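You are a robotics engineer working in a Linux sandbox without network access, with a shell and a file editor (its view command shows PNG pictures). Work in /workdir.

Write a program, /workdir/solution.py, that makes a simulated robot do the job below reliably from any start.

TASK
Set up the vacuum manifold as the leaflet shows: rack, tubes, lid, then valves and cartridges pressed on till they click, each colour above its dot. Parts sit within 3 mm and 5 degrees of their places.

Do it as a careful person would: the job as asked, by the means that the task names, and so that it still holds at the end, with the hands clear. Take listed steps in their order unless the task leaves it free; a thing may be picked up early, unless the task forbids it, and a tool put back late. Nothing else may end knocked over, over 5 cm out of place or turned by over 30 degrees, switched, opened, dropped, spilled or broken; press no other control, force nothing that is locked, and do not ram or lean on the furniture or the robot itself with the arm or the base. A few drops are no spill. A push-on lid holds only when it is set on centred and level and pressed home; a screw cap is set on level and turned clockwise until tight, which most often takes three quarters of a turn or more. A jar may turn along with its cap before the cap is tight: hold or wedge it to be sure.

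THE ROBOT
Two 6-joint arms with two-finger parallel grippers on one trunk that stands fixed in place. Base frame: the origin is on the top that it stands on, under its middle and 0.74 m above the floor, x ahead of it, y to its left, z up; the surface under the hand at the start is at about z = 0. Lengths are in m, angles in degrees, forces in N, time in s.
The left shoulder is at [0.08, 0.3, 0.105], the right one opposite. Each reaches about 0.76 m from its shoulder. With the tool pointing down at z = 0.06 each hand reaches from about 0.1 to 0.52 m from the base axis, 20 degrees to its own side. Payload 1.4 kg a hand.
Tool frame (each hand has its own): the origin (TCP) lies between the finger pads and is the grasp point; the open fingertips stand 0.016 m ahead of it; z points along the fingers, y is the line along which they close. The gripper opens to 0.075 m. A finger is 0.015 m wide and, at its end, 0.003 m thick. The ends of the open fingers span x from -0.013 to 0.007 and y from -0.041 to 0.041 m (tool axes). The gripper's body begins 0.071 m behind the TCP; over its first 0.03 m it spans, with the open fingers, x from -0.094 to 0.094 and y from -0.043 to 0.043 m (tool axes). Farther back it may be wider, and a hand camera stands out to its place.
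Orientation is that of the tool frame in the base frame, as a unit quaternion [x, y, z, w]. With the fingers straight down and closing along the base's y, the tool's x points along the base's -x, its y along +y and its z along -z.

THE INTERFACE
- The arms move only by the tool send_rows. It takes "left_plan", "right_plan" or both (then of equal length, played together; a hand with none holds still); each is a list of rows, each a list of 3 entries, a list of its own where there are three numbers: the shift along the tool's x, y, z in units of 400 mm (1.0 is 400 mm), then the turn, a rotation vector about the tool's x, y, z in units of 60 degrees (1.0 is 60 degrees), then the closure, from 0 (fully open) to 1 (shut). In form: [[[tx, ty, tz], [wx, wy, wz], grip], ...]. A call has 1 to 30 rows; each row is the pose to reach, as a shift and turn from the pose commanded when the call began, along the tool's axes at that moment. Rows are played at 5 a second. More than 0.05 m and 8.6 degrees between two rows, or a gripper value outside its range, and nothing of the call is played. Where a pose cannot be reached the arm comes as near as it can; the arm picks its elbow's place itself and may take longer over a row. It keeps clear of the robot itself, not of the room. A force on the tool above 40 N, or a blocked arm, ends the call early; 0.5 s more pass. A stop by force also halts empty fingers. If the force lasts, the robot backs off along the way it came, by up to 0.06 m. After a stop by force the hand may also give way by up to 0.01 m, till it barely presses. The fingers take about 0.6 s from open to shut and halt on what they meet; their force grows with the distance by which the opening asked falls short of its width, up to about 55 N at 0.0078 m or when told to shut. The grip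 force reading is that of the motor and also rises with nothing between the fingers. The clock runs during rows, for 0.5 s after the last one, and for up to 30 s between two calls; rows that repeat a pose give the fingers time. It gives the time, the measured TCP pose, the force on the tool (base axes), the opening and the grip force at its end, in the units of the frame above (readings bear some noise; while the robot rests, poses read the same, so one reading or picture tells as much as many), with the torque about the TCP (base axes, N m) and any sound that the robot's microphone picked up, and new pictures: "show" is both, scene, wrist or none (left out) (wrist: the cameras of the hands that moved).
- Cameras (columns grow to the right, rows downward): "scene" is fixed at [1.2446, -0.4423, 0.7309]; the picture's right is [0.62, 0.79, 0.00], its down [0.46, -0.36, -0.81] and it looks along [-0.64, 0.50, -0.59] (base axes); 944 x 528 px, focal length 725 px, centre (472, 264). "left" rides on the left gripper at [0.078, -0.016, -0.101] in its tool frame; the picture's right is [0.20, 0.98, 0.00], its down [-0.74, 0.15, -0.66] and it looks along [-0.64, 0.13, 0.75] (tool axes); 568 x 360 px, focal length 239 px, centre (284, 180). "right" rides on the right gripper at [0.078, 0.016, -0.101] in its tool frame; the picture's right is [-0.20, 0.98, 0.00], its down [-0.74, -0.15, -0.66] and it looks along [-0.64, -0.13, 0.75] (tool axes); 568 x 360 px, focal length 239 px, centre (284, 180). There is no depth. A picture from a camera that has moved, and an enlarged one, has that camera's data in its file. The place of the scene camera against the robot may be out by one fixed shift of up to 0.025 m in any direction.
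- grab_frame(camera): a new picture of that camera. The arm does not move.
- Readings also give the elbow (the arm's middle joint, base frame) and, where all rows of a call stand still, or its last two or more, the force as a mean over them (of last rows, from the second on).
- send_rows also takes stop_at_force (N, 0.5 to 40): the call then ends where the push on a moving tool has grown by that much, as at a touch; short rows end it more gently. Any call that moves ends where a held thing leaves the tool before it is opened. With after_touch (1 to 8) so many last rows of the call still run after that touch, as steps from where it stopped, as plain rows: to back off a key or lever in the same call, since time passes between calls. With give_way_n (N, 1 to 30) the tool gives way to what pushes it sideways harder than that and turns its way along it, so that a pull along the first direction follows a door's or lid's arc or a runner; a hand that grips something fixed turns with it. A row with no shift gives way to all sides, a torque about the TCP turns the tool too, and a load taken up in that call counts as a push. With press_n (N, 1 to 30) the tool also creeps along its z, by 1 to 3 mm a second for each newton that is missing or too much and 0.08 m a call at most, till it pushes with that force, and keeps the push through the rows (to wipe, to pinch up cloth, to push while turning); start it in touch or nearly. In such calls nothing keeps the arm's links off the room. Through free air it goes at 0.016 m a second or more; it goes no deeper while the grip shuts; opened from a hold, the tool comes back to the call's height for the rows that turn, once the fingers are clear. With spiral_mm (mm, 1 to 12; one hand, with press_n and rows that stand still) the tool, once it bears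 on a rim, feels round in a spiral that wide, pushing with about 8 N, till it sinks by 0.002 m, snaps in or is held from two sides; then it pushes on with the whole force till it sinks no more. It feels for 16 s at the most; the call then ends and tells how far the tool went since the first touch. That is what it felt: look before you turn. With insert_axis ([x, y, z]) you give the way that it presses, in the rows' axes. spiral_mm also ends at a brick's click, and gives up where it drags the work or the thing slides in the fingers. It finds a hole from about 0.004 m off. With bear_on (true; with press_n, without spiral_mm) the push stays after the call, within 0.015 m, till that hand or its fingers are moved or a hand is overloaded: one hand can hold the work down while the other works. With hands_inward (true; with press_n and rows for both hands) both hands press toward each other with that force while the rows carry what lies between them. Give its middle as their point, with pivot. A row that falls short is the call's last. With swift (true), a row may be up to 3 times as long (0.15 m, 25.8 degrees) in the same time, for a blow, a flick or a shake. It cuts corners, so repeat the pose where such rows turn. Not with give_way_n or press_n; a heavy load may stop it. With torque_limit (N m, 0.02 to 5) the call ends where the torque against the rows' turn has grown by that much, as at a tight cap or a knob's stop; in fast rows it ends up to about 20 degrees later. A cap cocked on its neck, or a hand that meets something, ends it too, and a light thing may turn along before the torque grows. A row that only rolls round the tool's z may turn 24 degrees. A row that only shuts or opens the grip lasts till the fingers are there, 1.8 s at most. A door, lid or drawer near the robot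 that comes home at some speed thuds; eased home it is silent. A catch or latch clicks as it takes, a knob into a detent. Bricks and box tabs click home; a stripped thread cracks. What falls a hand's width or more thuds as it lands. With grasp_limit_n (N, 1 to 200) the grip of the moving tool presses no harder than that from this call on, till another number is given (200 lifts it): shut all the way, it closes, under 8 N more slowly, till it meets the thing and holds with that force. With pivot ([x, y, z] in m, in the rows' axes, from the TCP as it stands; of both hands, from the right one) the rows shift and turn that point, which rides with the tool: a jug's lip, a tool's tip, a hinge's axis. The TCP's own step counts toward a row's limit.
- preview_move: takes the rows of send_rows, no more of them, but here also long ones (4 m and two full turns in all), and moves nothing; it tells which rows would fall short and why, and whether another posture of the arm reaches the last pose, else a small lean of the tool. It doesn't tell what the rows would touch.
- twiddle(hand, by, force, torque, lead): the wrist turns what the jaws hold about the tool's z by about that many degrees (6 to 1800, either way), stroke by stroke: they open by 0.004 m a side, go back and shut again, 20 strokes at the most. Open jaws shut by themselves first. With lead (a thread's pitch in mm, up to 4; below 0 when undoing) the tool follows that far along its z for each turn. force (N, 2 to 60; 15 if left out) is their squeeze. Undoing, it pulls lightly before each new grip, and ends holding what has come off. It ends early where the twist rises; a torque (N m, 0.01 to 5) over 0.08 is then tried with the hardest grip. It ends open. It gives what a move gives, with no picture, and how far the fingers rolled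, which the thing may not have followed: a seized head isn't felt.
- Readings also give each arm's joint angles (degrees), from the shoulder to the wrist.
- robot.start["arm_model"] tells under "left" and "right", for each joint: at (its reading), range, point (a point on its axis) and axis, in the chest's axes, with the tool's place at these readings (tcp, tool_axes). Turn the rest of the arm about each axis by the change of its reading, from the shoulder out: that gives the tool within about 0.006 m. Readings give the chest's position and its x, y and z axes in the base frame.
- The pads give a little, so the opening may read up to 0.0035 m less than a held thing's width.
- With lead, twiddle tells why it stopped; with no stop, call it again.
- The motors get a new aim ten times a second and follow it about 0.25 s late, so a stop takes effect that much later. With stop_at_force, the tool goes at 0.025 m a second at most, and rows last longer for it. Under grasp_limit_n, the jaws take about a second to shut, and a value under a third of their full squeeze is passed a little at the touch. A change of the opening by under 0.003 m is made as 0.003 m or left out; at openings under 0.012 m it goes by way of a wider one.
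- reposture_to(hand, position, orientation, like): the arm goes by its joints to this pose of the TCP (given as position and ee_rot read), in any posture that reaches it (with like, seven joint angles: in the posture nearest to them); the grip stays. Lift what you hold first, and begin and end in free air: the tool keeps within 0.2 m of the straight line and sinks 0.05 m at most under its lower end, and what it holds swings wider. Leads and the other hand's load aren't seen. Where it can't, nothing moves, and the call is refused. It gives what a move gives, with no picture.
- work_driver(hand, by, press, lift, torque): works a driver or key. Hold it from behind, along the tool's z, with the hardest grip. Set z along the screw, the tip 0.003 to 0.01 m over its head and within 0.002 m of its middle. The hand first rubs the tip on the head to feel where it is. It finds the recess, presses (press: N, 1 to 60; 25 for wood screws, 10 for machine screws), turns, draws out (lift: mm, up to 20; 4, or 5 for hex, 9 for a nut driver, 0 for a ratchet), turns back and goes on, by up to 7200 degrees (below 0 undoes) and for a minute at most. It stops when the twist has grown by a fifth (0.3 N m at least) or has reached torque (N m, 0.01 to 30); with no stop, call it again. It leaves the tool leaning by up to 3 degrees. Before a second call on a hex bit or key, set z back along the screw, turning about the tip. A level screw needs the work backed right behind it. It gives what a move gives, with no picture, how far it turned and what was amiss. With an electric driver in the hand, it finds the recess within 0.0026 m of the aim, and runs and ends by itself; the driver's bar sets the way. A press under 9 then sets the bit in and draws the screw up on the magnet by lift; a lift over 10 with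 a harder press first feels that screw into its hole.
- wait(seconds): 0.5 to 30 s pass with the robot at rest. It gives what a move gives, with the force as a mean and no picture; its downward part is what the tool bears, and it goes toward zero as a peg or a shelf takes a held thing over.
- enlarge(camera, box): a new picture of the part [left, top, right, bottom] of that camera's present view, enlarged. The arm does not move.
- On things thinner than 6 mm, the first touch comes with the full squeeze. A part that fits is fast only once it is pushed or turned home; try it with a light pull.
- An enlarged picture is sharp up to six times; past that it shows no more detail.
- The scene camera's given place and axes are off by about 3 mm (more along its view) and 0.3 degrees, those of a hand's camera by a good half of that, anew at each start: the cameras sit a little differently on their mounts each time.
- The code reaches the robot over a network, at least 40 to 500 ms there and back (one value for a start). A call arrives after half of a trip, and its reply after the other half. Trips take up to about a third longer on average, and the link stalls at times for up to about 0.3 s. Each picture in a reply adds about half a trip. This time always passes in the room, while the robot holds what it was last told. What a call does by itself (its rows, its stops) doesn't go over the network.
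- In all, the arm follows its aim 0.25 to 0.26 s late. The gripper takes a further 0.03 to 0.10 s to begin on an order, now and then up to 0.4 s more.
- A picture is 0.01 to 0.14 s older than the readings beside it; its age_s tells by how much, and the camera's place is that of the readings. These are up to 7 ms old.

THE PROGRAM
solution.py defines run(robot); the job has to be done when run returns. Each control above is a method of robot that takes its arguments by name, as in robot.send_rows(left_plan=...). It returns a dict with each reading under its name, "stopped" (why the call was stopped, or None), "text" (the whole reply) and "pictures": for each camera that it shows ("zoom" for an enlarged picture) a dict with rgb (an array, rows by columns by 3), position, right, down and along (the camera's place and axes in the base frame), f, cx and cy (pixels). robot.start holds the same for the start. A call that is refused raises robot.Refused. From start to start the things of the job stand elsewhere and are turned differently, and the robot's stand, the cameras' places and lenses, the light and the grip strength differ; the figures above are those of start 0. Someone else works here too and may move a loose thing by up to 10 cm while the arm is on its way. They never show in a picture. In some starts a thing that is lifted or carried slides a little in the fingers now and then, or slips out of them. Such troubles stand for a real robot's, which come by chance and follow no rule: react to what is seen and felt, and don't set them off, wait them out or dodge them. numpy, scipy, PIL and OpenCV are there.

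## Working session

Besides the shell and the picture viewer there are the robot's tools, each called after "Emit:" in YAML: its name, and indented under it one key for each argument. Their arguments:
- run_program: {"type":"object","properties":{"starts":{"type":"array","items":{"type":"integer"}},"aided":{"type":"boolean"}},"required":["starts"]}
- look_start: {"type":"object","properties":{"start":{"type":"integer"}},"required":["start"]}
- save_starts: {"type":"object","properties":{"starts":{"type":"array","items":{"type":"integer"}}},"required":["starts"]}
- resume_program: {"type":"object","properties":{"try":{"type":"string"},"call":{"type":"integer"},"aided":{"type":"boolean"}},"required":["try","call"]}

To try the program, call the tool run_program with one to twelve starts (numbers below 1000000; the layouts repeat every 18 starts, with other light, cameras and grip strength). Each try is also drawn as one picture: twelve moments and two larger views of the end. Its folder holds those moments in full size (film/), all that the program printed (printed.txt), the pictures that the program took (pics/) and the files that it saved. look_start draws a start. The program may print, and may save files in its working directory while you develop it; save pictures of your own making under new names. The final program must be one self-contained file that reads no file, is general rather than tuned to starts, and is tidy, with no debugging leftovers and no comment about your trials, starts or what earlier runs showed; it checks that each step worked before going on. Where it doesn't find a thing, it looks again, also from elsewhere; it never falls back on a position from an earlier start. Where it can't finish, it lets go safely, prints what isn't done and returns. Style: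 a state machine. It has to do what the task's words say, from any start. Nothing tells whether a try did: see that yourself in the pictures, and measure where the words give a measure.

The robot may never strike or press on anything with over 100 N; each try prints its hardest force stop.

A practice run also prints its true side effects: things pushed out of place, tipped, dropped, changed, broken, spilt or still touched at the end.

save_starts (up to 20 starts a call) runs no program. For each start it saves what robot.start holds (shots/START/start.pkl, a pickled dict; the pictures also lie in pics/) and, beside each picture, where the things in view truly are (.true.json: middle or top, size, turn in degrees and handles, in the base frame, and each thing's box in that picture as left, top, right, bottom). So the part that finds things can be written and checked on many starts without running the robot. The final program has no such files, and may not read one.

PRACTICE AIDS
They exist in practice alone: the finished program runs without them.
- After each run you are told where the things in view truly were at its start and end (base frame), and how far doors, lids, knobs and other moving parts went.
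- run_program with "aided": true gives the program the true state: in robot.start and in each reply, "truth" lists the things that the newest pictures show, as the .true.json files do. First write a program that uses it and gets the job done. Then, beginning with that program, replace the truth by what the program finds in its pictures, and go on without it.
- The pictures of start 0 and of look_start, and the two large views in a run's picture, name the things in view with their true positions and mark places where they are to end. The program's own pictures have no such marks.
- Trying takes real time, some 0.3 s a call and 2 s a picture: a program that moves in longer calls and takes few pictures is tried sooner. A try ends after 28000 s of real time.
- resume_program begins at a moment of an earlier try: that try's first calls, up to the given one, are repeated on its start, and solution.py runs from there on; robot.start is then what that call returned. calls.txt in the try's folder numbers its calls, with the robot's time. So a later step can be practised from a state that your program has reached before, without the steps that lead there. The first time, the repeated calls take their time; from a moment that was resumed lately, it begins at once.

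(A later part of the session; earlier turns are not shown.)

Emit:
run_program:
  starts: [84,85,86,87,88,89,90,91,92]
  aided: true

```text
start 84: the program ran to its end; ended at 1944 s after 730 calls; force stops 0; side effects: wj cart yellow is still touched; picture: runs/025_start84/film.png
truly, at the start (base frame, m): manifold tank middle [0.59, -0.049, 0.062], turned 175.0 degrees; collection rack middle [0.55, 0.172, 0.057], turned 0.0 degrees; manifold lid middle [0.55, 0.295, 0.035], turned 0.0 degrees; red collection tube middle [0.316, 0.082, 0.058], turned 0.0 degrees; yellow collection tube middle [0.212, 0.082, 0.058], turned 0.0 degrees; green collection tube middle [0.368, 0.082, 0.058], turned 0.0 degrees; blue collection tube middle [0.264, 0.082, 0.058], turned 0.0 degrees; red flow valve middle [0.216, -0.105, 0.015], turned -24.0 degrees; red extraction cartridge middle [0.609, 0.074, 0.009], turned 20.0 degrees; yellow flow valve middle [0.369, -0.007, 0.023], turned -45.0 degrees; yellow extraction cartridge middle [0.264, 0.02, 0.045], turned 0.0 degrees; green flow valve middle [0.265, -0.116, 0.008], turned 1.0 degrees; green extraction cartridge middle [0.28, 0.044, 0.017], turned 91.0 degrees; blue flow valve middle [0.168, 0.076, 0.015], turned -131.0 degrees; blue extraction cartridge middle [0.389, 0.152, 0.009], turned -111.0 degrees; lid board middle [0.55, 0.24, 0.004], turned 0.0 degrees
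truly, at the end (base frame, m): manifold tank middle [0.563, -0.137, 0.062], turned 179.0 degrees; collection rack middle [0.587, -0.137, 0.061], turned -2.0 degrees; manifold lid middle [0.422, -0.051, 0.061], turned -92.0 degrees; red collection tube middle [0.653, -0.138, 0.067], turned -21.0 degrees; yellow collection tube middle [0.61, -0.137, 0.067], turned -60.0 degrees; green collection tube middle [0.565, -0.136, 0.067], turned -50.0 degrees; blue collection tube middle [0.522, -0.135, 0.067], turned -60.0 degrees; red extraction cartridge middle [0.437, -0.081, 0.009], turned 112.0 degrees; yellow flow valve middle [0.142, 0.436, 0.296], turned 12.0 degrees; yellow extraction cartridge middle [0.152, 0.455, 0.336], turned 72.0 degrees; green extraction cartridge middle [0.279, 0.044, 0.017], turned 91.0 degrees; blue extraction cartridge middle [0.389, 0.152, 0.009], turned -111.0 degrees; spectrophotometer wavelength dial middle [0.226, 0.745, 0.215], turned to -0.0 degrees (shut 0.0, open 150.0); cuvette drawer middle [0.211, 0.73, 0.013], slid to 0.0 (shut 0.0, open 0.368)
truly, parts that move: spectrophotometer wavelength dial turns from 0 (shut) to 150 (open) degrees: -0 at the start, -0 to -0 on the way, -0 at the end; cuvette drawer slides from 0 (shut) to 368 (open) mm: 0 at the start, 0 to 0 on the way, 0 at the end
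Setback: the right arm stopped (staged): the held thing left the tool
Setback: the left arm stopped (staged): the held thing left the tool
Setback: the left arm stopped (staged): the held thing left the tool
Setback: the right arm stopped (staged): the held thing left the tool
Setback: the fingers don't get to the green cartridge
The tank can't be found.
Not in place: lid, red cartridge, green cartridge, blue cartridge

start 85: the program ran to its end; ended at 1533 s after 652 calls; force stops 0; side effects: none; picture: runs/025_start85/film.png
truly, at the start (base frame, m): manifold tank middle [0.584, 0.002, 0.062], turned 2.0 degrees; collection rack middle [0.543, 0.153, 0.057], turned -162.0 degrees; manifold lid middle [0.385, 0.338, 0.031], turned 175.0 degrees; red collection tube middle [0.316, 0.082, 0.058], turned 0.0 degrees; yellow collection tube middle [0.212, 0.082, 0.058], turned 0.0 degrees; green collection tube middle [0.368, 0.082, 0.058], turned 0.0 degrees; blue collection tube middle [0.264, 0.082, 0.058], turned 0.0 degrees; red flow valve middle [0.261, -0.073, 0.023], turned -3.0 degrees; red extraction cartridge middle [0.116, 0.055, 0.009], turned 166.0 degrees; yellow flow valve middle [0.433, -0.029, 0.008], turned 106.0 degrees; yellow extraction cartridge middle [0.264, 0.02, 0.045], turned 0.0 degrees; green flow valve middle [0.219, -0.013, 0.023], turned 43.0 degrees; green extraction cartridge middle [0.316, 0.02, 0.045], turned 0.0 degrees; blue flow valve middle [0.359, 0.224, 0.015], turned -48.0 degrees; blue extraction cartridge middle [0.158, -0.122, 0.009], turned 151.0 degrees; lid board middle [0.536, 0.259, 0.004], turned 3.0 degrees
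truly, at the end (base frame, m): manifold tank middle [0.584, 0.002, 0.062], turned 2.0 degrees; collection rack middle [0.56, 0.001, 0.061], turned -178.0 degrees; manifold lid middle [0.56, 0.001, 0.125], turned 2.0 degrees; red collection tube middle [0.495, -0.001, 0.067], turned -61.0 degrees; yellow collection tube middle [0.538, 0.0, 0.067], turned 67.0 degrees; green collection tube middle [0.582, 0.001, 0.067], turned -66.0 degrees; blue collection tube middle [0.626, 0.002, 0.067], turned 41.0 degrees; red flow valve middle [0.494, -0.001, 0.158], turned 6.0 degrees; red extraction cartridge middle [0.494, -0.001, 0.201], turned 122.0 degrees; yellow flow valve middle [0.538, 0.0, 0.158], turned -108.0 degrees; yellow extraction cartridge middle [0.538, 0.0, 0.201], turned -18.0 degrees; green flow valve middle [0.582, 0.001, 0.158], turned -19.0 degrees; green extraction cartridge middle [0.582, 0.001, 0.201], turned -105.0 degrees; blue flow valve middle [0.626, 0.002, 0.158], turned -58.0 degrees; blue extraction cartridge middle [0.626, 0.003, 0.201], turned 142.0 degrees; spectrophotometer wavelength dial middle [0.226, 0.745, 0.215], turned to -0.0 degrees (shut 0.0, open 150.0)
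truly, parts that move: spectrophotometer wavelength dial turns from 0 (shut) to 150 (open) degrees: -0 at the start, -0 to -0 on the way, -0 at the end; cuvette drawer slides from 0 (shut) to 368 (open) mm: 0 at the start, 0 to 0 on the way, 0 at the end; lamp drawer slides from 0 (shut) to 368 (open) mm: 0 at the start, 0 to 0 on the way, 0 at the end
Setback: the right arm stopped (staged): the held thing left the tool
Setback: the right arm stopped (staged): the held thing left the tool
Setback: the left arm stopped (staged): the held thing left the tool
Setback: the right arm stopped (staged): the held thing left the tool
The manifold is set up.

start 86: the program ran to its end; ended at 1574 s after 690 calls; force stops 0; side effects: none; picture: runs/025_start86/film.png
truly, at the start (base frame, m): manifold tank middle [0.632, -0.03, 0.062], turned -8.0 degrees; collection rack middle [0.55, 0.172, 0.057], turned 0.0 degrees; manifold lid middle [0.55, 0.295, 0.035], turned 0.0 degrees; red collection tube middle [0.304, 0.088, 0.058], turned 4.0 degrees; yellow collection tube middle [0.2, 0.081, 0.058], turned 4.0 degrees; green collection tube middle [0.356, 0.091, 0.058], turned 4.0 degrees; blue collection tube middle [0.252, 0.085, 0.058], turned 4.0 degrees; red flow valve middle [0.193, -0.089, 0.008], turned 51.0 degrees; red extraction cartridge middle [0.406, 0.033, 0.009], turned 4.0 degrees; yellow flow valve middle [0.365, -0.076, 0.015], turned 175.0 degrees; yellow extraction cartridge middle [0.235, -0.036, 0.028], turned 168.0 degrees; green flow valve middle [0.224, -0.114, 0.015], turned -51.0 degrees; green extraction cartridge middle [0.308, 0.026, 0.045], turned 4.0 degrees; blue flow valve middle [0.277, 0.21, 0.015], turned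 84.0 degrees; blue extraction cartridge middle [0.118, 0.004, 0.009], turned 4.0 degrees; lid board middle [0.55, 0.24, 0.004], turned 0.0 degrees
truly, at the end (base frame, m): manifold tank middle [0.632, -0.03, 0.062], turned -8.0 degrees; collection rack middle [0.608, -0.026, 0.061], turned -8.0 degrees; manifold lid middle [0.609, -0.027, 0.125], turned -8.0 degrees; red collection tube middle [0.542, -0.016, 0.067], turned -26.0 degrees; yellow collection tube middle [0.586, -0.023, 0.067], turned -68.0 degrees; green collection tube middle [0.629, -0.029, 0.067], turned -65.0 degrees; blue collection tube middle [0.673, -0.035, 0.067], turned -26.0 degrees; red flow valve middle [0.544, -0.018, 0.157], turned 62.0 degrees; red extraction cartridge middle [0.544, -0.018, 0.201], turned 70.0 degrees; yellow flow valve middle [0.587, -0.024, 0.157], turned 33.0 degrees; yellow extraction cartridge middle [0.587, -0.024, 0.201], turned -87.0 degrees; green flow valve middle [0.631, -0.03, 0.157], turned -122.0 degrees; green extraction cartridge middle [0.631, -0.03, 0.201], turned 177.0 degrees; blue flow valve middle [0.674, -0.036, 0.158], turned 66.0 degrees; blue extraction cartridge middle [0.674, -0.036, 0.201], turned 8.0 degrees; cuvette drawer middle [0.211, 0.73, 0.013], slid to 0.0 (shut 0.0, open 0.368)
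truly, parts that move: cuvette drawer slides from 0 (shut) to 368 (open) mm: 0 at the start, 0 to 0 on the way, 0 at the end; spectrophotometer wavelength dial turns from 0 (shut) to 150 (open) degrees: -0 at the start, -0 to -0 on the way, -0 at the end
Setback: the left arm stopped (staged): the held thing left the tool
Setback: the right arm stopped (staged): the held thing left the tool
Setback: the right arm stopped (staged): the held thing left the tool
Setback: the left arm stopped (staged): the held thing left the tool
Setback: the left arm stopped (staged): the held thing left the tool
The manifold is set up.

start 87: the program ran to its end; ended at 1527 s after 661 calls; force stops 0; side effects: none; picture: runs/025_start87/film.png
truly, at the start (base frame, m): manifold tank middle [0.629, 0.002, 0.062], turned 6.0 degrees; collection rack middle [0.532, 0.143, 0.057], turned -170.0 degrees; manifold lid middle [0.542, 0.341, 0.035], turned -158.0 degrees; red collection tube middle [0.316, 0.082, 0.058], turned 0.0 degrees; yellow collection tube middle [0.212, 0.082, 0.058], turned 0.0 degrees; green collection tube middle [0.368, 0.082, 0.058], turned 0.0 degrees; blue collection tube middle [0.264, 0.082, 0.058], turned 0.0 degrees; red flow valve middle [0.255, -0.098, 0.015], turned -49.0 degrees; red extraction cartridge middle [0.154, 0.016, 0.009], turned -174.0 degrees; yellow flow valve middle [0.432, -0.056, 0.015], turned -67.0 degrees; yellow extraction cartridge middle [0.264, 0.02, 0.045], turned 0.0 degrees; green flow valve middle [0.308, -0.101, 0.015], turned 61.0 degrees; green extraction cartridge middle [0.316, 0.02, 0.045], turned 0.0 degrees; blue flow valve middle [0.308, 0.24, 0.015], turned -117.0 degrees; blue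 extraction cartridge middle [0.151, -0.101, 0.009], turned -94.0 degrees; lid board middle [0.55, 0.24, 0.004], turned 0.0 degrees
truly, at the end (base frame, m): manifold tank middle [0.629, 0.002, 0.062], turned 6.0 degrees; collection rack middle [0.605, 0.001, 0.061], turned -175.0 degrees; manifold lid middle [0.606, -0.001, 0.125], turned 6.0 degrees; red collection tube middle [0.54, -0.005, 0.067], turned -51.0 degrees; yellow collection tube middle [0.584, -0.002, 0.067], turned -59.0 degrees; green collection tube middle [0.627, 0.003, 0.067], turned -58.0 degrees; blue collection tube middle [0.671, 0.007, 0.067], turned -7.0 degrees; red flow valve middle [0.54, -0.007, 0.157], turned -49.0 degrees; red extraction cartridge middle [0.541, -0.007, 0.201], turned 119.0 degrees; yellow flow valve middle [0.584, -0.003, 0.157], turned -67.0 degrees; yellow extraction cartridge middle [0.584, -0.003, 0.201], turned -177.0 degrees; green flow valve middle [0.628, 0.002, 0.158], turned 20.0 degrees; green extraction cartridge middle [0.628, 0.002, 0.201], turned -140.0 degrees; blue flow valve middle [0.672, 0.006, 0.158], turned -159.0 degrees; blue extraction cartridge middle [0.672, 0.006, 0.201], turned 90.0 degrees; spectrophotometer wavelength dial middle [0.226, 0.745, 0.215], turned to -0.0 degrees (shut 0.0, open 150.0)
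truly, parts that move: spectrophotometer wavelength dial turns from 0 (shut) to 150 (open) degrees: -0 at the start, -0 to -0 on the way, -0 at the end; cuvette drawer slides from 0 (shut) to 368 (open) mm: 0 at the start, 0 to 0 on the way, 0 at the end
Setback: the right arm stopped (staged): the held thing left the tool
Setback: the left arm stopped (staged): the held thing left the tool
Setback: the left arm stopped (staged): the held thing left the tool
Setback: the right arm stopped (staged): the held thing left the tool
The manifold is set up.

start 88: the program ran to its end; ended at 1707 s after 674 calls; force stops 0; side effects: none; picture: runs/025_start88/film.png
truly, at the start (base frame, m): manifold tank middle [0.59, 0.007, 0.062], turned -6.0 degrees; collection rack middle [0.573, 0.135, 0.057], turned 176.0 degrees; manifold lid middle [0.5, 0.326, 0.031], turned 149.0 degrees; red collection tube middle [0.316, 0.082, 0.058], turned 0.0 degrees; yellow collection tube middle [0.212, 0.082, 0.058], turned 0.0 degrees; green collection tube middle [0.368, 0.082, 0.058], turned 0.0 degrees; blue collection tube middle [0.264, 0.082, 0.058], turned 0.0 degrees; red flow valve middle [0.293, -0.099, 0.015], turned 1.0 degrees; red extraction cartridge middle [0.439, -0.108, 0.009], turned 94.0 degrees; yellow flow valve middle [0.337, -0.093, 0.015], turned 135.0 degrees; yellow extraction cartridge middle [0.264, 0.02, 0.045], turned 0.0 degrees; green flow valve middle [0.199, -0.118, 0.008], turned 176.0 degrees; green extraction cartridge middle [0.316, 0.02, 0.045], turned 0.0 degrees; blue flow valve middle [0.416, 0.043, 0.015], turned -17.0 degrees; blue extraction cartridge middle [0.123, 0.066, 0.009], turned -35.0 degrees;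 lid board middle [0.55, 0.24, 0.004], turned 0.0 degrees
truly, at the end (base frame, m): manifold tank middle [0.59, 0.007, 0.062], turned -6.0 degrees; collection rack middle [0.566, 0.01, 0.061], turned 174.0 degrees; manifold lid middle [0.566, 0.009, 0.125], turned -6.0 degrees; red collection tube middle [0.501, 0.017, 0.067], turned 25.0 degrees; yellow collection tube middle [0.544, 0.012, 0.067], turned 20.0 degrees; green collection tube middle [0.588, 0.007, 0.067], turned 19.0 degrees; blue collection tube middle [0.631, 0.002, 0.067], turned -63.0 degrees; red flow valve middle [0.501, 0.016, 0.157], turned -10.0 degrees; red extraction cartridge middle [0.501, 0.016, 0.201], turned 121.0 degrees; yellow flow valve middle [0.544, 0.012, 0.158], turned 152.0 degrees; yellow extraction cartridge middle [0.544, 0.012, 0.201], turned -172.0 degrees; green flow valve middle [0.588, 0.007, 0.158], turned -118.0 degrees; green extraction cartridge middle [0.588, 0.007, 0.201], turned -87.0 degrees; blue flow valve middle [0.632, 0.003, 0.158], turned 50.0 degrees; blue extraction cartridge middle [0.632, 0.003, 0.201], turned -65.0 degrees; spectrophotometer wavelength dial middle [0.226, 0.745, 0.215], turned to -0.0 degrees (shut 0.0, open 150.0)
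truly, parts that move: spectrophotometer wavelength dial turns from 0 (shut) to 150 (open) degrees: -0 at the start, -0 to -0 on the way, -0 at the end; cuvette drawer slides from 0 (shut) to 368 (open) mm: 0 at the start, 0 to 0 on the way, 0 at the end
Setback: the right arm stopped (staged): the held thing left the tool
Setback: the left arm stopped (staged): the held thing left the tool
Setback: the left arm stopped (staged): the held thing left the tool
Setback: the right arm stopped (staged): the held thing left the tool
The manifold is set up.

start 89: the program ran to its end; ended at 1623 s after 731 calls; force stops 0; side effects: none; picture: runs/025_start89/film.png
truly, at the start (base frame, m): manifold tank middle [0.613, 0.044, 0.062], turned 4.0 degrees; collection rack middle [0.545, 0.172, 0.057], turned -1.0 degrees; manifold lid middle [0.446, 0.298, 0.031], turned 178.0 degrees; red collection tube middle [0.316, 0.082, 0.058], turned 0.0 degrees; yellow collection tube middle [0.212, 0.082, 0.058], turned 0.0 degrees; green collection tube middle [0.368, 0.082, 0.058], turned 0.0 degrees; blue collection tube middle [0.264, 0.082, 0.058], turned 0.0 degrees; red flow valve middle [0.276, -0.093, 0.015], turned -87.0 degrees; red extraction cartridge middle [0.207, -0.126, 0.009], turned 142.0 degrees; yellow flow valve middle [0.431, -0.025, 0.008], turned -91.0 degrees; yellow extraction cartridge middle [0.264, 0.02, 0.045], turned 0.0 degrees; green flow valve middle [0.212, -0.042, 0.027], turned 0.0 degrees; green extraction cartridge middle [0.316, 0.02, 0.045], turned 0.0 degrees; blue flow valve middle [0.292, 0.222, 0.015], turned -141.0 degrees; blue extraction cartridge middle [0.158, -0.117, 0.009], turned -24.0 degrees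; lid board middle [0.546, 0.24, 0.004], turned -1.0 degrees
truly, at the end (base frame, m): manifold tank middle [0.614, 0.044, 0.062], turned 4.0 degrees; collection rack middle [0.591, 0.043, 0.061], turned 4.0 degrees; manifold lid middle [0.591, 0.042, 0.125], turned 4.0 degrees; red collection tube middle [0.526, 0.038, 0.067], turned 30.0 degrees; yellow collection tube middle [0.57, 0.041, 0.067], turned 63.0 degrees; green collection tube middle [0.614, 0.044, 0.067], turned 30.0 degrees; blue collection tube middle [0.657, 0.048, 0.067], turned 39.0 degrees; red flow valve middle [0.525, 0.038, 0.157], turned -77.0 degrees; red extraction cartridge middle [0.525, 0.038, 0.201], turned 143.0 degrees; yellow flow valve middle [0.569, 0.041, 0.157], turned -148.0 degrees; yellow extraction cartridge middle [0.569, 0.041, 0.201], turned -20.0 degrees; green flow valve middle [0.613, 0.044, 0.158], turned 39.0 degrees; green extraction cartridge middle [0.613, 0.044, 0.201], turned 113.0 degrees; blue flow valve middle [0.657, 0.047, 0.158], turned -66.0 degrees; blue extraction cartridge middle [0.657, 0.047, 0.201], turned 30.0 degrees
truly, parts that move: spectrophotometer wavelength dial turns from 0 (shut) to 150 (open) degrees: -0 at the start, -0 to -0 on the way, -0 at the end; cuvette drawer slides from 0 (shut) to 368 (open) mm: 0 at the start, 0 to 0 on the way, 0 at the end
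Setback: the left arm stopped (staged): the held thing left the tool
Setback: a pose is out of the right arm's reach
Setback: the right arm stopped in row 5 (right hand): the held thing left the tool; the commanded pose is now the measured one
Setback: the left arm stopped (staged): the held thing left the tool
Setback: the left arm stopped (staged): the held thing left the tool
Setback: the left arm stopped (staged): the held thing left the tool
Setback: the left arm stopped (staged): the held thing left the tool
The manifold is set up.

start 90: the program ran to its end; ended at 1664 s after 682 calls; force stops 0; side effects: wj lid was dropped, not set down; wj rack was dropped, not set down; picture: runs/025_start90/film.png
truly, at the start (base frame, m): manifold tank middle [0.572, 0.038, 0.062], turned 178.0 degrees; collection rack middle [0.55, 0.172, 0.057], turned 0.0 degrees; manifold lid middle [0.55, 0.295, 0.035], turned 0.0 degrees; red collection tube middle [0.315, 0.079, 0.058], turned 0.0 degrees; yellow collection tube middle [0.211, 0.079, 0.058], turned 0.0 degrees; green collection tube middle [0.367, 0.079, 0.058], turned 0.0 degrees; blue collection tube middle [0.263, 0.079, 0.058], turned 0.0 degrees; red flow valve middle [0.254, -0.07, 0.023], turned 129.0 degrees; red extraction cartridge middle [0.121, 0.032, 0.009], turned -137.0 degrees; yellow flow valve middle [0.419, -0.091, 0.015], turned -178.0 degrees; yellow extraction cartridge middle [0.263, 0.017, 0.045], turned 0.0 degrees; green flow valve middle [0.27, -0.014, 0.016], turned -1.0 degrees; green extraction cartridge middle [0.315, 0.017, 0.045], turned 0.0 degrees; blue flow valve middle [0.492, -0.055, 0.015], turned 156.0 degrees; blue extraction cartridge middle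 [0.259, 0.165, 0.009], turned -76.0 degrees; lid board middle [0.55, 0.24, 0.004], turned 0.0 degrees
truly, at the end (base frame, m): manifold tank middle [0.572, 0.038, 0.062], turned 178.0 degrees; collection rack middle [0.594, 0.037, 0.061], turned -2.0 degrees; manifold lid middle [0.596, 0.037, 0.125], turned 178.0 degrees; red collection tube middle [0.66, 0.034, 0.067], turned -21.0 degrees; yellow collection tube middle [0.616, 0.037, 0.067], turned 0.0 degrees; green collection tube middle [0.573, 0.039, 0.067], turned 29.0 degrees; blue collection tube middle [0.528, 0.041, 0.067], turned 40.0 degrees; red flow valve middle [0.662, 0.035, 0.158], turned -28.0 degrees; red extraction cartridge middle [0.662, 0.035, 0.201], turned 131.0 degrees; yellow flow valve middle [0.618, 0.036, 0.157], turned 153.0 degrees; yellow extraction cartridge middle [0.618, 0.036, 0.201], turned -96.0 degrees; green flow valve middle [0.574, 0.038, 0.158], turned -152.0 degrees; green extraction cartridge middle [0.574, 0.038, 0.201], turned 161.0 degrees; blue flow valve middle [0.53, 0.039, 0.158], turned -131.0 degrees; blue extraction cartridge middle [0.53, 0.039, 0.201], turned 69.0 degrees; spectrophotometer wavelength dial middle [0.226, 0.745, 0.215], turned to -0.0 degrees (shut 0.0, open 150.0)
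truly, parts that move: spectrophotometer wavelength dial turns from 0 (shut) to 150 (open) degrees: -0 at the start, -0 to -0 on the way, -0 at the end
Setback: the left arm stopped (staged): the held thing left the tool
Setback: the left arm stopped (staged): the held thing left the tool
Setback: the left arm stopped (staged): the held thing left the tool
Setback: a pose is out of the left arm's reach
Setback: the right arm stopped (staged): the held thing left the tool
The manifold is set up.

start 91: the program ran to its end; ended at 1016 s after 354 calls; force stops 0; side effects: none; picture: runs/025_start91/film.png
truly, at the start (base frame, m): manifold tank middle [0.59, 0.001, 0.062], turned -6.0 degrees; collection rack middle [0.515, 0.132, 0.057], turned 178.0 degrees; manifold lid middle [0.548, 0.361, 0.031], turned -1.0 degrees; red collection tube middle [0.316, 0.082, 0.058], turned 0.0 degrees; yellow collection tube middle [0.212, 0.082, 0.058], turned 0.0 degrees; green collection tube middle [0.368, 0.082, 0.058], turned 0.0 degrees; blue collection tube middle [0.264, 0.082, 0.058], turned 0.0 degrees; red flow valve middle [0.264, -0.042, 0.027], turned 0.0 degrees; red extraction cartridge middle [0.347, -0.117, 0.009], turned -55.0 degrees; yellow flow valve middle [0.396, -0.119, 0.008], turned 136.0 degrees; yellow extraction cartridge middle [0.264, 0.02, 0.045], turned 0.0 degrees; green flow valve middle [0.243, -0.098, 0.015], turned -78.0 degrees; green extraction cartridge middle [0.316, 0.02, 0.045], turned 0.0 degrees; blue flow valve middle [0.151, 0.143, 0.015], turned -114.0 degrees; blue extraction cartridge middle [0.257, 0.223, 0.009], turned -68.0 degrees; lid board middle [0.55, 0.24, 0.004], turned 0.0 degrees
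truly, at the end (base frame, m): manifold tank middle [0.59, 0.001, 0.062], turned -6.0 degrees; collection rack middle [0.567, 0.003, 0.061], turned 174.0 degrees; manifold lid middle [0.548, 0.361, 0.031], turned -1.0 degrees; red collection tube middle [0.502, 0.01, 0.067], turned 28.0 degrees; yellow collection tube middle [0.546, 0.006, 0.067], turned 40.0 degrees; green collection tube middle [0.562, 0.033, 0.025], turned -95.0 degrees; blue collection tube middle [0.633, -0.004, 0.067], turned 31.0 degrees; red flow valve middle [0.264, -0.042, 0.027], turned 0.0 degrees; red extraction cartridge middle [0.347, -0.117, 0.009], turned -55.0 degrees; yellow flow valve middle [0.396, -0.119, 0.008], turned 136.0 degrees; yellow extraction cartridge middle [0.265, 0.019, 0.045], turned 1.0 degrees; green flow valve middle [0.243, -0.098, 0.015], turned -78.0 degrees; green extraction cartridge middle [0.316, 0.02, 0.045], turned 0.0 degrees; blue flow valve middle [0.151, 0.143, 0.015], turned -114.0 degrees; blue extraction cartridge middle [0.257, 0.223, 0.009], turned -68.0 degrees; spectrophotometer wavelength dial middle [0.226, 0.745, 0.215], turned to -0.0 degrees (shut 0.0, open 150.0)
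truly, parts that move: spectrophotometer wavelength dial turns from 0 (shut) to 150 (open) degrees: -0 at the start, -0 to -0 on the way, -0 at the end
Setback: the right arm stopped (staged): the held thing left the tool
Setback: the fingers missed the blue tube
Setback: the left arm stopped (staged): the held thing left the tool
The green tube can't be found.
Not in place: green tube, lid, blue valve, green valve, yellow valve, red valve, blue cartridge, green cartridge, yellow cartridge, red cartridge

start 92: the program ran to its end; ended at 2059 s after 818 calls; force stops 2, the hardest at 40 N; side effects: none; picture: runs/025_start92/film.png
truly, at the start (base frame, m): manifold tank middle [0.662, -0.051, 0.062], turned 3.0 degrees; collection rack middle [0.6, 0.143, 0.057], turned 109.0 degrees; manifold lid middle [0.525, 0.338, 0.031], turned 172.0 degrees; red collection tube middle [0.316, 0.082, 0.058], turned 0.0 degrees; yellow collection tube middle [0.212, 0.082, 0.058], turned 0.0 degrees; green collection tube middle [0.368, 0.082, 0.058], turned 0.0 degrees; blue collection tube middle [0.264, 0.082, 0.058], turned 0.0 degrees; red flow valve middle [0.28, -0.01, 0.016], turned 4.0 degrees; red extraction cartridge middle [0.123, 0.056, 0.009], turned 36.0 degrees; yellow flow valve middle [0.346, -0.101, 0.008], turned 4.0 degrees; yellow extraction cartridge middle [0.264, 0.02, 0.045], turned 0.0 degrees; green flow valve middle [0.237, -0.089, 0.015], turned 2.0 degrees; green extraction cartridge middle [0.316, 0.02, 0.045], turned 0.0 degrees; blue flow valve middle [0.334, 0.262, 0.015], turned 144.0 degrees; blue extraction cartridge middle [0.152, 0.102, 0.009], turned 6.0 degrees; lid board middle [0.554, 0.222, 0.004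], turned -3.0 degrees
truly, at the end (base frame, m): manifold tank middle [0.662, -0.051, 0.062], turned 3.0 degrees; collection rack middle [0.638, -0.052, 0.061], turned -176.0 degrees; manifold lid middle [0.64, -0.053, 0.125], turned 4.0 degrees; red collection tube middle [0.572, -0.057, 0.067], turned -43.0 degrees; red flow valve middle [0.574, -0.057, 0.157], turned -95.0 degrees; red extraction cartridge middle [0.574, -0.057, 0.201], turned 50.0 degrees; yellow flow valve middle [0.618, -0.054, 0.158], turned 74.0 degrees; yellow extraction cartridge middle [0.618, -0.055, 0.201], turned -167.0 degrees; green flow valve middle [0.662, -0.052, 0.158], turned -67.0 degrees; green extraction cartridge middle [0.662, -0.052, 0.201], turned 130.0 degrees; blue flow valve middle [0.706, -0.049, 0.158], turned -143.0 degrees; blue extraction cartridge middle [0.706, -0.049, 0.201], turned -48.0 degrees
truly, parts that move: spectrophotometer wavelength dial turns from 0 (shut) to 150 (open) degrees: -0 at the start, -0 to -0 on the way, -0 at the end; cuvette drawer slides from 0 (shut) to 368 (open) mm: 0 at the start, 0 to 0 on the way, 0 at the end
Setback: the left arm stopped (staged): the held thing left the tool
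Setback: the left arm stopped (staged): the held thing left the tool
Setback: the left arm stopped (staged): the held thing left the tool
Setback: the left arm stopped in row 5 (left hand): the force on the tool passed its limit at 40 N (the readings are from after the stop); the commanded pose is now the measured one
Setback: the left arm stopped in row 6 (left hand): the force on the tool passed its limit at 40 N (the readings are from after the stop); the commanded pose is now the measured one
Setback: the left arm stopped (staged): the held thing left the tool
Setback: the left arm stopped (staged): the held thing left the tool
The manifold is set up.
```

```bash
cd /workdir; ls; ls runs* 2>/dev/null | tail -20; cat tmp/tr.sh; wc -l src/*; cat solution.py
```

```text
build.py
dev
pics
runs
shots
solution.py
src
start0
tmp
022_start75
022_start76
022_start77
022_start78
022_start79
022_start80
022_start81
022_start82
022_start83
023_start79
024_start82
025_start84
025_start85
025_start86
025_start87
025_start88
025_start89
025_start90
025_start91
025_start92
# usage: tr.sh 16_7 A B
d=/workdir/runs/$(printf %03d ${1%_*})_start${1#*_}
awk -F'[][ ]' -v a=$2 -v b=$3 '$2>=a&&$2<=b' $d/trace.txt | grep -vE "${4:-zzz}|\] (CHOOSE|VERIFY|RECOVER|SURVEY|ALIGN)" | sed 's/ [0-9]*s\]/]/; s/  */ /g; s/(the readings.*//; s/; the commanded.*//' | cut -c1-210
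   203 src/10_geometry.py
   245 src/20_shapes.py
   325 src/30_vision.py
   305 src/40_world.py
   470 src/50_find.py
   441 src/60_plan.py
   185 src/70_arms.py
    82 src/75_eyes.py
   432 src/80_task.py
  2688 total
import sys; sys.path.insert(0,'/workdir/dev')
import wrap, drops
PLANS=[dict(rack=[1],lid=[1,1],cartridge=[0,1]),dict(tube=[1,0,0,1],lid=[1],valve=[0,0,1]),dict(rack=[1],valve=[1,0,0,1],cartridge=[1,0,0,1])]
def run(robot): wrap.main(robot,limit=5000,setbacks=18,setup=lambda j:drops.setup(j,PLANS))
```

```bash
cd /workdir; cat src/80_task.py
```

```text
# ---------------------------------------------------------------------------------------------
# The job, as a state machine: each state does one step, checks it, and names the next state
# ---------------------------------------------------------------------------------------------

PARKED = (60, -30, 75, 82, 0, 0)
OVERVIEWS = ((0, -20, 115, 68, 43, -98), (17, -2, 89, 69, 51, -73), (-6, -11, 47, 71, 11, 105),
             (-1, 31, 50, 55, 43, 109), (-55, -25, 124, 41, -37, 70))
MOUTHS = {"rack": (112 * MM,), "tube": (56 * MM, 16 * MM), "lid": (LID_SEAT,), "valve": (TIP,), "cartridge": (TIP,)}
TOLERANCES = {"rack": spread((1, 1, 3), (1.2, 1.2, 0.5)), "tube": spread((1.3, 1.3, 3), (2, 2, 8)),
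              "lid": spread((1, 1, 3), (1.2, 1.2, 0.5)), "valve": spread((0.6, 0.6, 2.5), (1.5, 1.5, 8)),
              "cartridge": spread((0.6, 0.6, 2.5), (1.5, 1.5, 8))}
SQUEEZE = {"tube": 30}
PUSHES = FULL_PUSH + np.array([-1, 2, 5, 8, 11])


def seated_pose(thing):
    """Where a thing has to get, turned about its axis as it is now if that is free."""
    holder, seat = seat_on(thing.world, thing)
    spin = yaw_of(inverse(holder.pose()) @ thing.pose())
    return holder.pose() @ seat @ turn(2, {"lid": 0, "rack": np.pi * np.round(spin / np.pi)}.get(thing.kind, spin))


class Job:
    MOST_PICKS, MOST_SEARCHES, MOST_SETBACKS = 24, 9, 40

    def __init__(self, robot):
        self.robot, self.world = robot, World(robot.start)
        self.eyes = Eyes(robot, self.world)
        self.arms = {hand: Arm(robot, self.world, hand) for hand in SIDES}
        self.thing, self.arm = self.world.rack, self.arms["left"]
        self.errand = self.stance = self.stopped = None
        self.tries, self.misses = collections.Counter(), collections.defaultdict(list)

    def run(self, state):
        while state:
            try:
                state = state()
            except (Setback, self.robot.Refused) as setback:
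                print(f"Setback: {setback}")
                self.stopped = setback.arm if isinstance(setback, Stopped) else None
                state = self.recover if self.count("setbacks") < self.MOST_SETBACKS + 8 else None
        undone = [thing.name for thing in self.pending()]
        print("Not in place: " + ", ".join(undone) if undone else "The manifold is set up.")

    # Helpers

    def count(self, *key):
        self.tries[key] += 1
        return self.tries[key]

    def giving_up(self):
        return self.tries["setbacks", ] >= self.MOST_SETBACKS

    def order(self):
        """The things in the leaflet's order; of a kind the farthest comes first, so that none is in the way."""
        world = self.world
        colours = sorted(COLOURS, key=lambda colour: -norm(carry(world.tank.pose(), (PORT_X[colour], 0, 0))))
        parts = {kind: [world.parts[kind, colour] for colour in colours] for kind in LENGTH}
        return [world.rack] + parts["tube"] + [world.lid] + parts["valve"] + parts["cartridge"]

    def pending(self):
        """The things that haven't been fitted, or are no longer seen to be."""
        return [thing for thing in self.order()
                if not (thing.fitted and thing.known and is_near(seated_pose(thing), thing.pose(), 6 * MM, 12 * DEG))]

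    def seat_ready(self):
        """Whether all is in place that comes before the present thing."""
        return self.world.tank.known and self.pending()[0].kind == self.thing.kind and not self.giving_up()

    def missing(self):
        """What has to be looked for: things that aren't known, and the tank while it may be the other way round."""
        world = self.world
        return [thing for thing in [world.tank] + self.order() + [world.stand, world.leaflet, world.board]
                if not thing.known or thing is world.tank and thing.sureness < SURE / 3]

    def park(self, hand):
        if travel(self.world.arms[hand].joints(), mirrored(hand, PARKED)) > 0.05:
            self.arms[hand].travel_to(mirrored(hand, PARKED))

    def go(self, hand, goal):
        """Takes an arm to a posture; the other arm makes way if it has to."""
        postures = np.linspace(self.world.arms[hand].joints(), goal, 20)
        if self.tries["failures", self.thing] > 1 or not arms_apart(self.world, hand, postures).all():
            self.park(other(hand))
        self.arms[hand].travel_to(goal)

    def watch(self, hand, points):
        """Takes an idle arm to where its camera shows some points."""
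        goal = self.eyes.lookout(hand, points)
        if travel(self.world.arms[hand].joints(), goal) > 0.01:
            self.arms[hand].travel_to(goal)

    def seat_pose(self):
        return seated_pose(self.thing)

    def tool_over_seat(self, height):
        return self.seat_pose() @ shift(z=height) @ inverse(self.thing.local)

    def height_over_seat(self):
        return (inverse(self.seat_pose()) @ self.thing.pose())[2, 3]

    def release_height(self):
        """How far over its seat the present thing is to be let go."""
        return ENTRY[self.thing.kind] - self.stance.lift

    def in_socket(self):
        return self.thing.kind in PUSH_FITS and is_near(self.seat_pose(), self.thing.pose(), TIP - 2 * MM, 8 * DEG)

    def sits_by_itself(self):
        """Whether the present thing is in its place and needs no pressing."""
        return self.thing.kind not in PUSH_FITS and is_near(self.seat_pose(), self.thing.pose(), 3 * MM, 5 * DEG)

    def come_in(self):
        """Brings the hand the last way to its stance, which counts as a miss till the thing has moved."""
        arm, stance = self.arm, self.stance
        self.misses[self.thing].append(stance)
        arm.settle(shift(*stance.way) @ stance.tool, np.zeros(3), spread(2.5, 3), 2)
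        arm.glide(stance.tool)
        if arm.settle(stance.tool, np.zeros(3), spread(1.3, 2.5), 2) > 4:
            raise Setback(f"the fingers don't get to the {self.thing.name}")

    def holding(self):
        return self.arm.held() and self.arm.opening() > max(self.stance.width - 6 * MM, 1.2 * MM)

    def check_grip(self):
        if not self.holding():
            raise Setback(f"the {self.thing.name} isn't in the fingers")

    def expect_jostling(self):
        """What the present thing touches on its way in may shift a little."""
        for holder in seat_on(self.world, self.thing)[0].lineage():
            holder.loosen(SEATED.get(holder.kind, 6 * RESTING))

    def look_at_work(self, sought=()):
        """Looks at the present thing with all three cameras."""
        thing, hand = self.thing, self.arm.hand
        focus = thing.middle() - (0.02 if thing.kind in PUSH_FITS else 0.05) * UP
        span = 0.26 if thing.kind in PUSH_FITS else 0.42
        views = [self.eyes.whole(hand)] + [self.eyes.close_up(camera, focus, span) for camera in ("scene", other(hand))]
        return observe(self.world, views, sought)

    def look_around(self, sought):
        """Looks at the whole bench, with each hand's camera from where it is."""
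        halves = (0.58, 0.22)[:1 + any(thing.colour for thing in sought)]
        views = [self.eyes.whole(camera) for camera in self.world.cameras]
        views += [self.eyes.close_up("scene", (x, 0.07, 0.03), 0.7) for x in halves]
        observe(self.world, views, sought, ANYWHERE)

    # States

    def survey(self):
        """Looks over the bench from several sides, which also shows how the arms and cameras are off."""
        world, overview = self.world, self.tries["overviews", ]
        if overview == len(OVERVIEWS):
            return self.choose
        for hand, arm in self.arms.items():
            arm.travel_to(mirrored(hand, OVERVIEWS[overview]))
        if not world.things():
            observe(world, [self.eyes.whole("scene")], [world.stand], ANYWHERE)
        self.look_around([thing for thing in world.large if not thing.known])
        self.count("overviews")
        return self.survey

    def choose(self):
        """Takes the next thing in order; of a kind, one that is hard to see or to get at waits."""
        world, pending = self.world, self.pending()
        if self.giving_up():
            return self.leave
        if not pending:
            return self.review if self.count("reviews") == 1 else self.leave
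        self.thing = min((thing for thing in pending if thing.kind == pending[0].kind),
                         key=lambda thing: self.tries["inspections", thing] // 2 + self.tries["searches", thing] // 3)
        if any(thing in (self.thing, world.tank) or self.tries["searches", thing] < 2 for thing in self.missing()):
            return self.search
        if self.sits_by_itself():
            return self.verify
        self.errand = Errand(world, self.thing)
        return self.reach

    def search(self):
        """Looks for what is missing, each time from other places."""
        missing = sorted(self.missing(), key=lambda thing: thing not in (self.world.tank, self.thing))
        attempt = [self.count("searches", thing) for thing in missing][0]
        if attempt > self.MOST_SEARCHES and missing[0] in (self.thing, self.world.tank):
            print(f"The {missing[0].name} can't be found.")
            return self.leave
        for hand in self.arm.hand, other(self.arm.hand):
            if attempt % 3:
                overview = attempt - 1 + self.tries["picks", self.thing] // 3
                self.go(hand, mirrored(hand, OVERVIEWS[overview % len(OVERVIEWS)]))
            else:
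                self.watch(hand, missing[0].middle() + 0.04 * ring(UP, 6))
        self.look_around([thing for thing in missing if not thing.known])
        for thing in set(missing) - set(self.missing()):
            self.tries["searches", thing] = 0
        return self.choose

    def reach(self):
        """Brings an open hand close to the thing, and sees whether it still is where it was."""
        thing, world = self.thing, self.world
        if self.count("picks", thing) > self.MOST_PICKS:
            print(f"The {thing.name} can't be put in place.")
            return self.leave
        stance = self.errand.first_move(self.misses[thing], self.tries["failures", thing],
                                        self.tries["inspections", thing])
        if not stance:
            return self.inspect
        self.stance, self.arm = stance, self.arms[stance.hand]
        planned = untwisted(thing, thing.pose())
        if abs(self.arm.opening() - stance.opening) > 1.5 * MM:
            self.arm.set_opening(stance.opening)
        self.go(stance.hand, world.joints_for(stance.hand, shift(*stance.way) @ stance.tool))
        views = [self.eyes.whole(stance.hand), self.eyes.close_up("scene", thing.middle(), 0.2 + 2 * thing.reach)]
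        observe(world, views, [thing])
        if not thing.known or thing not in self.pending() or not self.seat_ready():
            return self.choose
        moved = untwisted(thing, thing.pose()) @ inverse(planned)
        if thing.kind == "rack" and thing.pose()[:3, 0] @ planned[:3, 0] < 0:
            moved = thing.pose() @ turn(2, np.pi) @ inverse(planned)
        if not is_near(stance.tool, moved @ stance.tool, 6 * MM, 6 * DEG):
            return self.reach
        if stance.stroke.any():
            return self.push_out
        self.stance = stance._replace(pose=moved @ stance.pose, tool=moved @ stance.tool)
        return self.grasp

    def inspect(self):
        """No grasp is in reach: takes a closer look at how the thing lies."""
        hand = list(SIDES)[self.count("inspections", self.thing) % 2]
        self.park(other(hand))
        self.watch(hand, carry(self.thing.pose(), self.thing.skin[::10]))
        views = [self.eyes.close_up(camera, self.thing.middle(), 0.35) for camera in (hand, "scene")]
        observe(self.world, views, [self.thing])
        return self.choose

    def push_out(self):
        """Pushes the thing out into the open."""
        thing, arm, stance = self.thing, self.arm, self.stance
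        self.come_in()
        arm.glide(shift(*stance.stroke) @ stance.tool, stride=5 * MM, free_air=False)
        arm.glide(shift(*stance.way - 5 * MM * unit(stance.stroke)) @ arm.tool())
        thing.put(shift(*stance.stroke) @ thing.pose(), spread(5, 10))
        self.misses[thing].clear()
        return self.inspect

    def grasp(self):
        """Closes the fingers on the thing and lifts it, unless it only has to be pressed home."""
        thing, arm, stance = self.thing, self.arm, self.stance
        self.come_in()
        arm.set_opening(0, grasp_limit_n=SQUEEZE.get(thing.kind, 200))
        if abs(arm.opening() - stance.width + 1 * MM) > 3.2 * MM:
            thing.known = False
            raise Setback(f"the fingers missed the {thing.name}")
        off = twist_of(inverse(arm.tool()) @ stance.tool) * (SLIDING > 0)
        unsure = np.sqrt(np.diag(self.world.doubt(thing, arm.frame, arm.tool()))) * (SLIDING > 0)
        thing.put(arm.tool() @ nudge(off) @ inverse(stance.tool) @ stance.pose, np.hypot(unsure, SLIDING / 3) + GRIPPED,
                  arm.frame, arm.tool())
        thing.fitted, arm.clicked, self.tries["carries", ] = False, False, 0
        if self.in_socket():
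            return self.press
        arm.glide(shift(z=stance.lift) @ arm.tool())
        self.check_grip()
        self.misses[thing].clear()
        return self.carry

    def carry(self):
        """Takes the thing over its seat, or over a free spot from where it can be taken better."""
        thing, arm = self.thing, self.arm
        seat_open = self.count("carries") <= 5 and self.seat_ready()
        stance, at_seat = self.errand.put_down(arm.hand, seat_open)
        if not stance or self.tries["carries", ] > 8:
            return self.set_down
        self.stance = stance
        self.go(arm.hand, self.world.joints_for(arm.hand, shift(z=stance.lift) @ stance.tool))
        self.check_grip()
        return self.align if at_seat else self.lay_down

    def lay_down(self):
        """Lays the thing on the free spot.  One that was turned over has to be looked for anew."""
        thing, arm, stance = self.thing, self.arm, self.stance
        views = [self.eyes.whole(arm.hand), self.eyes.close_up("scene", thing.middle(), 0.3 + 2 * thing.reach)]
        observe(self.world, views)
        tool = stance.pose @ inverse(thing.local)
        if not is_near(tool, stance.tool, 4 * MM, 6 * DEG):
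            return self.carry
        arm.glide(shift(z=-3 * MM) @ tool, stride=5 * MM, free_air=False)
        pose = shift(*(thing.middle() - carry(stance.pose, thing.centre))[:2]) @ stance.pose
        gaps = carry(pose, thing.skin)[:, 2].min() - np.array([0, TANK_RIM - LID_SEAT])
        thing.put(shift(z=-np.abs(gaps).min()) @ pose, 2 * freedom(thing, pose))
        thing.known = not self.errand.tipped_over
        arm.let_go(stance.opening, stance.way)
        return self.reach if thing.known and self.seat_ready() else self.choose

    def set_down(self):
        """No planned spot can be reached: lowers the thing on to what is under it."""
        thing, arm = self.thing, self.arm
        tools = shift(z=-np.arange(0, 0.4, 2 * MM)) @ arm.tool()
        postures = self.world.joints_for(arm.hand, tools)
        postures = postures[:1 + np.cumprod(joint_margin(postures[1:]) > 0).sum()]
        gaps = Room(self.world, self.world.obstacles(thing)).clearance(arm.hand, postures, arm.opening(), 0.0, thing)
        arm.glide(tools[np.cumprod(gaps[1:] > GRAZE).sum()], free_air=False)
        thing.put(thing.pose(), spread(5, 10))
        thing.known = False
        arm.let_go(arm.opening() + 14 * MM, 0.03 * unit(UP - arm.tool()[:3, 2]))
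        return self.choose

    def align(self):
        """Holds the thing just over the mouth of its seat, by sight."""
        thing, arm, mouth = self.thing, self.arm, MOUTHS[self.thing.kind][0]
        around_mouth = np.vstack([6 * MM * ring(UP, 4) + height * UP for height in (mouth, mouth + 25 * MM)])
        self.watch(other(arm.hand), carry(self.seat_pose(), around_mouth))
        for look in range(2):
            self.look_at_work()
            if not self.seat_ready():
                raise Setback(f"the seat of the {thing.name} isn't seen in its place")
            if not is_near(self.tool_over_seat(self.release_height()), self.stance.tool, 8 * MM, 6 * DEG):
                return self.back_out
            if not look:
                arm.glide(self.tool_over_seat(mouth + 6 * MM))
            arm.settle(self.tool_over_seat(mouth + 6 * MM), thing.local[:3, 3], TOLERANCES[thing.kind], 4)
            self.check_grip()
        return self.set_on if thing.kind in PUSH_FITS else self.insert

    def insert(self):
        """Lowers the thing into its seat; where it catches on a rim, it feels around for the way in."""
        thing, arm = self.thing, self.arm
        self.expect_jostling()
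        lowest = self.release_height()
        past_mouths = [mouth - 14 * MM for mouth in MOUTHS[thing.kind] if mouth - 14 * MM > lowest + 5 * MM]
        for height in past_mouths + [lowest + 2 * MM]:
            arm.glide(self.tool_over_seat(height), stride=5 * MM, free_air=False)
            for radius in (2.5 * MM, 5 * MM, None):
                if self.height_over_seat() < height + 8.5 * MM:
                    break
                if not radius:
                    return self.back_out
                arm.feel_around(self.tool_over_seat(self.height_over_seat() - 12 * MM), thing.pose(), radius,
                                0 if thing.colour else radius / thing.reach)
                arm.glide(self.tool_over_seat(height), stride=5 * MM, free_air=False)
        self.check_grip()
        if thing.kind == "rack":
            self.look_at_work()
        arm.settle(self.tool_over_seat(lowest + 2 * MM), thing.local[:3, 3], TOLERANCES[thing.kind], 3)
        return self.release

    def set_on(self):
        """Sets the tip of a push fit on its socket, which has to hold it up."""
        self.expect_jostling()
        self.arm.glide(self.tool_over_seat(-2 * MM), stride=4 * MM, free_air=False)
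        return self.press if 1 * MM < self.height_over_seat() < TIP + 5 * MM else self.back_out

    def press(self):
        """Presses a push fit till it clicks.  One that sticks halfway would take the lid along, so it is let go."""
        arm = self.arm
        for push, force in enumerate(PUSHES):
            on_rim = self.height_over_seat() > TIP - 2.5 * MM
            if on_rim and push > 2 or not self.holding():
                break
            if on_rim and push:
                arm.feel_around(self.tool_over_seat(-6 * MM), self.thing.pose(), (1 + 2 * push) * MM, 0.0)
            arm.press(force)
            if arm.clicked:
                return self.release
        return self.release if self.in_socket() else self.back_out

    def back_out(self):
        """The thing didn't go in, or has shifted in the fingers: lifts it for another try."""
        rise = max(ENTRY[self.thing.kind] - self.height_over_seat(), 0)
        self.arm.glide(shift(z=rise) @ self.arm.tool(), free_air=False)
        self.check_grip()
        return self.carry

    def release(self):
        """Lets go of the seated thing."""
        thing, holder, pose = self.thing, seat_on(self.world, self.thing)[0], self.seat_pose()
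        thing.put(pose, SEATED[thing.kind], holder, pose)
        thing.fitted = self.arm.clicked or thing.kind not in PUSH_FITS
        self.arm.let_go(self.stance.opening, self.stance.way)
        return self.verify

    def verify(self):
        """Looks whether the thing sits where it should; if need be, again from elsewhere."""
        thing = self.thing
        if thing not in self.look_at_work([thing]):
            self.watch(self.arm.hand, carry(self.seat_pose(), thing.skin[::10]))
            self.look_at_work([thing])
        if thing.known and thing.kind not in PUSH_FITS:
            thing.fitted = self.sits_by_itself()
        if thing in self.pending():
            raise Setback(f"the {thing.name} doesn't sit in its place")
        thing.put(thing.pose(), SEATED[thing.kind] / 2, seat_on(self.world, thing)[0], thing.pose())
        self.world.tank.regroup()
        return self.choose

    def recover(self):
        """Gets the hands out of trouble after a setback."""
        thing, arm = self.thing, self.arm
        self.count("failures", thing)
        if self.holding() and (arm.clicked or self.in_socket()):
            return self.release
        if arm.held() and not self.holding():
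            thing.put(shift(z=-carry(thing.pose(), thing.skin)[:, 2].min()) @ thing.pose(), spread(5, 10))
            thing.known, thing.sureness = False, 0.0
            return self.choose
        if not arm.held() and arm.closure == 1:
            arm.let_go(self.stance.opening, self.stance.way)
        elif self.stopped:
            self.stopped.back_off()
        if arm.held():
            return self.carry
        return self.inspect if self.errand and thing.known and self.tries["failures", thing] % 2 else self.survey

    def review(self):
        """Looks the finished work over once more."""
        for hand in self.arm.hand, other(self.arm.hand):
            self.go(hand, mirrored(hand, OVERVIEWS[1]))
        world = self.world
        views = [self.eyes.close_up(camera, world.lid.middle() + 0.04 * UP, 0.4) for camera in world.cameras]
        observe(world, views, [world.parts["cartridge", colour] for colour in COLOURS])
        return self.choose

    def leave(self):
        """Takes the hands clear."""
        for hand in self.arm.hand, other(self.arm.hand):
            self.park(hand)


def run(robot):
    job = Job(robot)
    job.run(job.survey)
```

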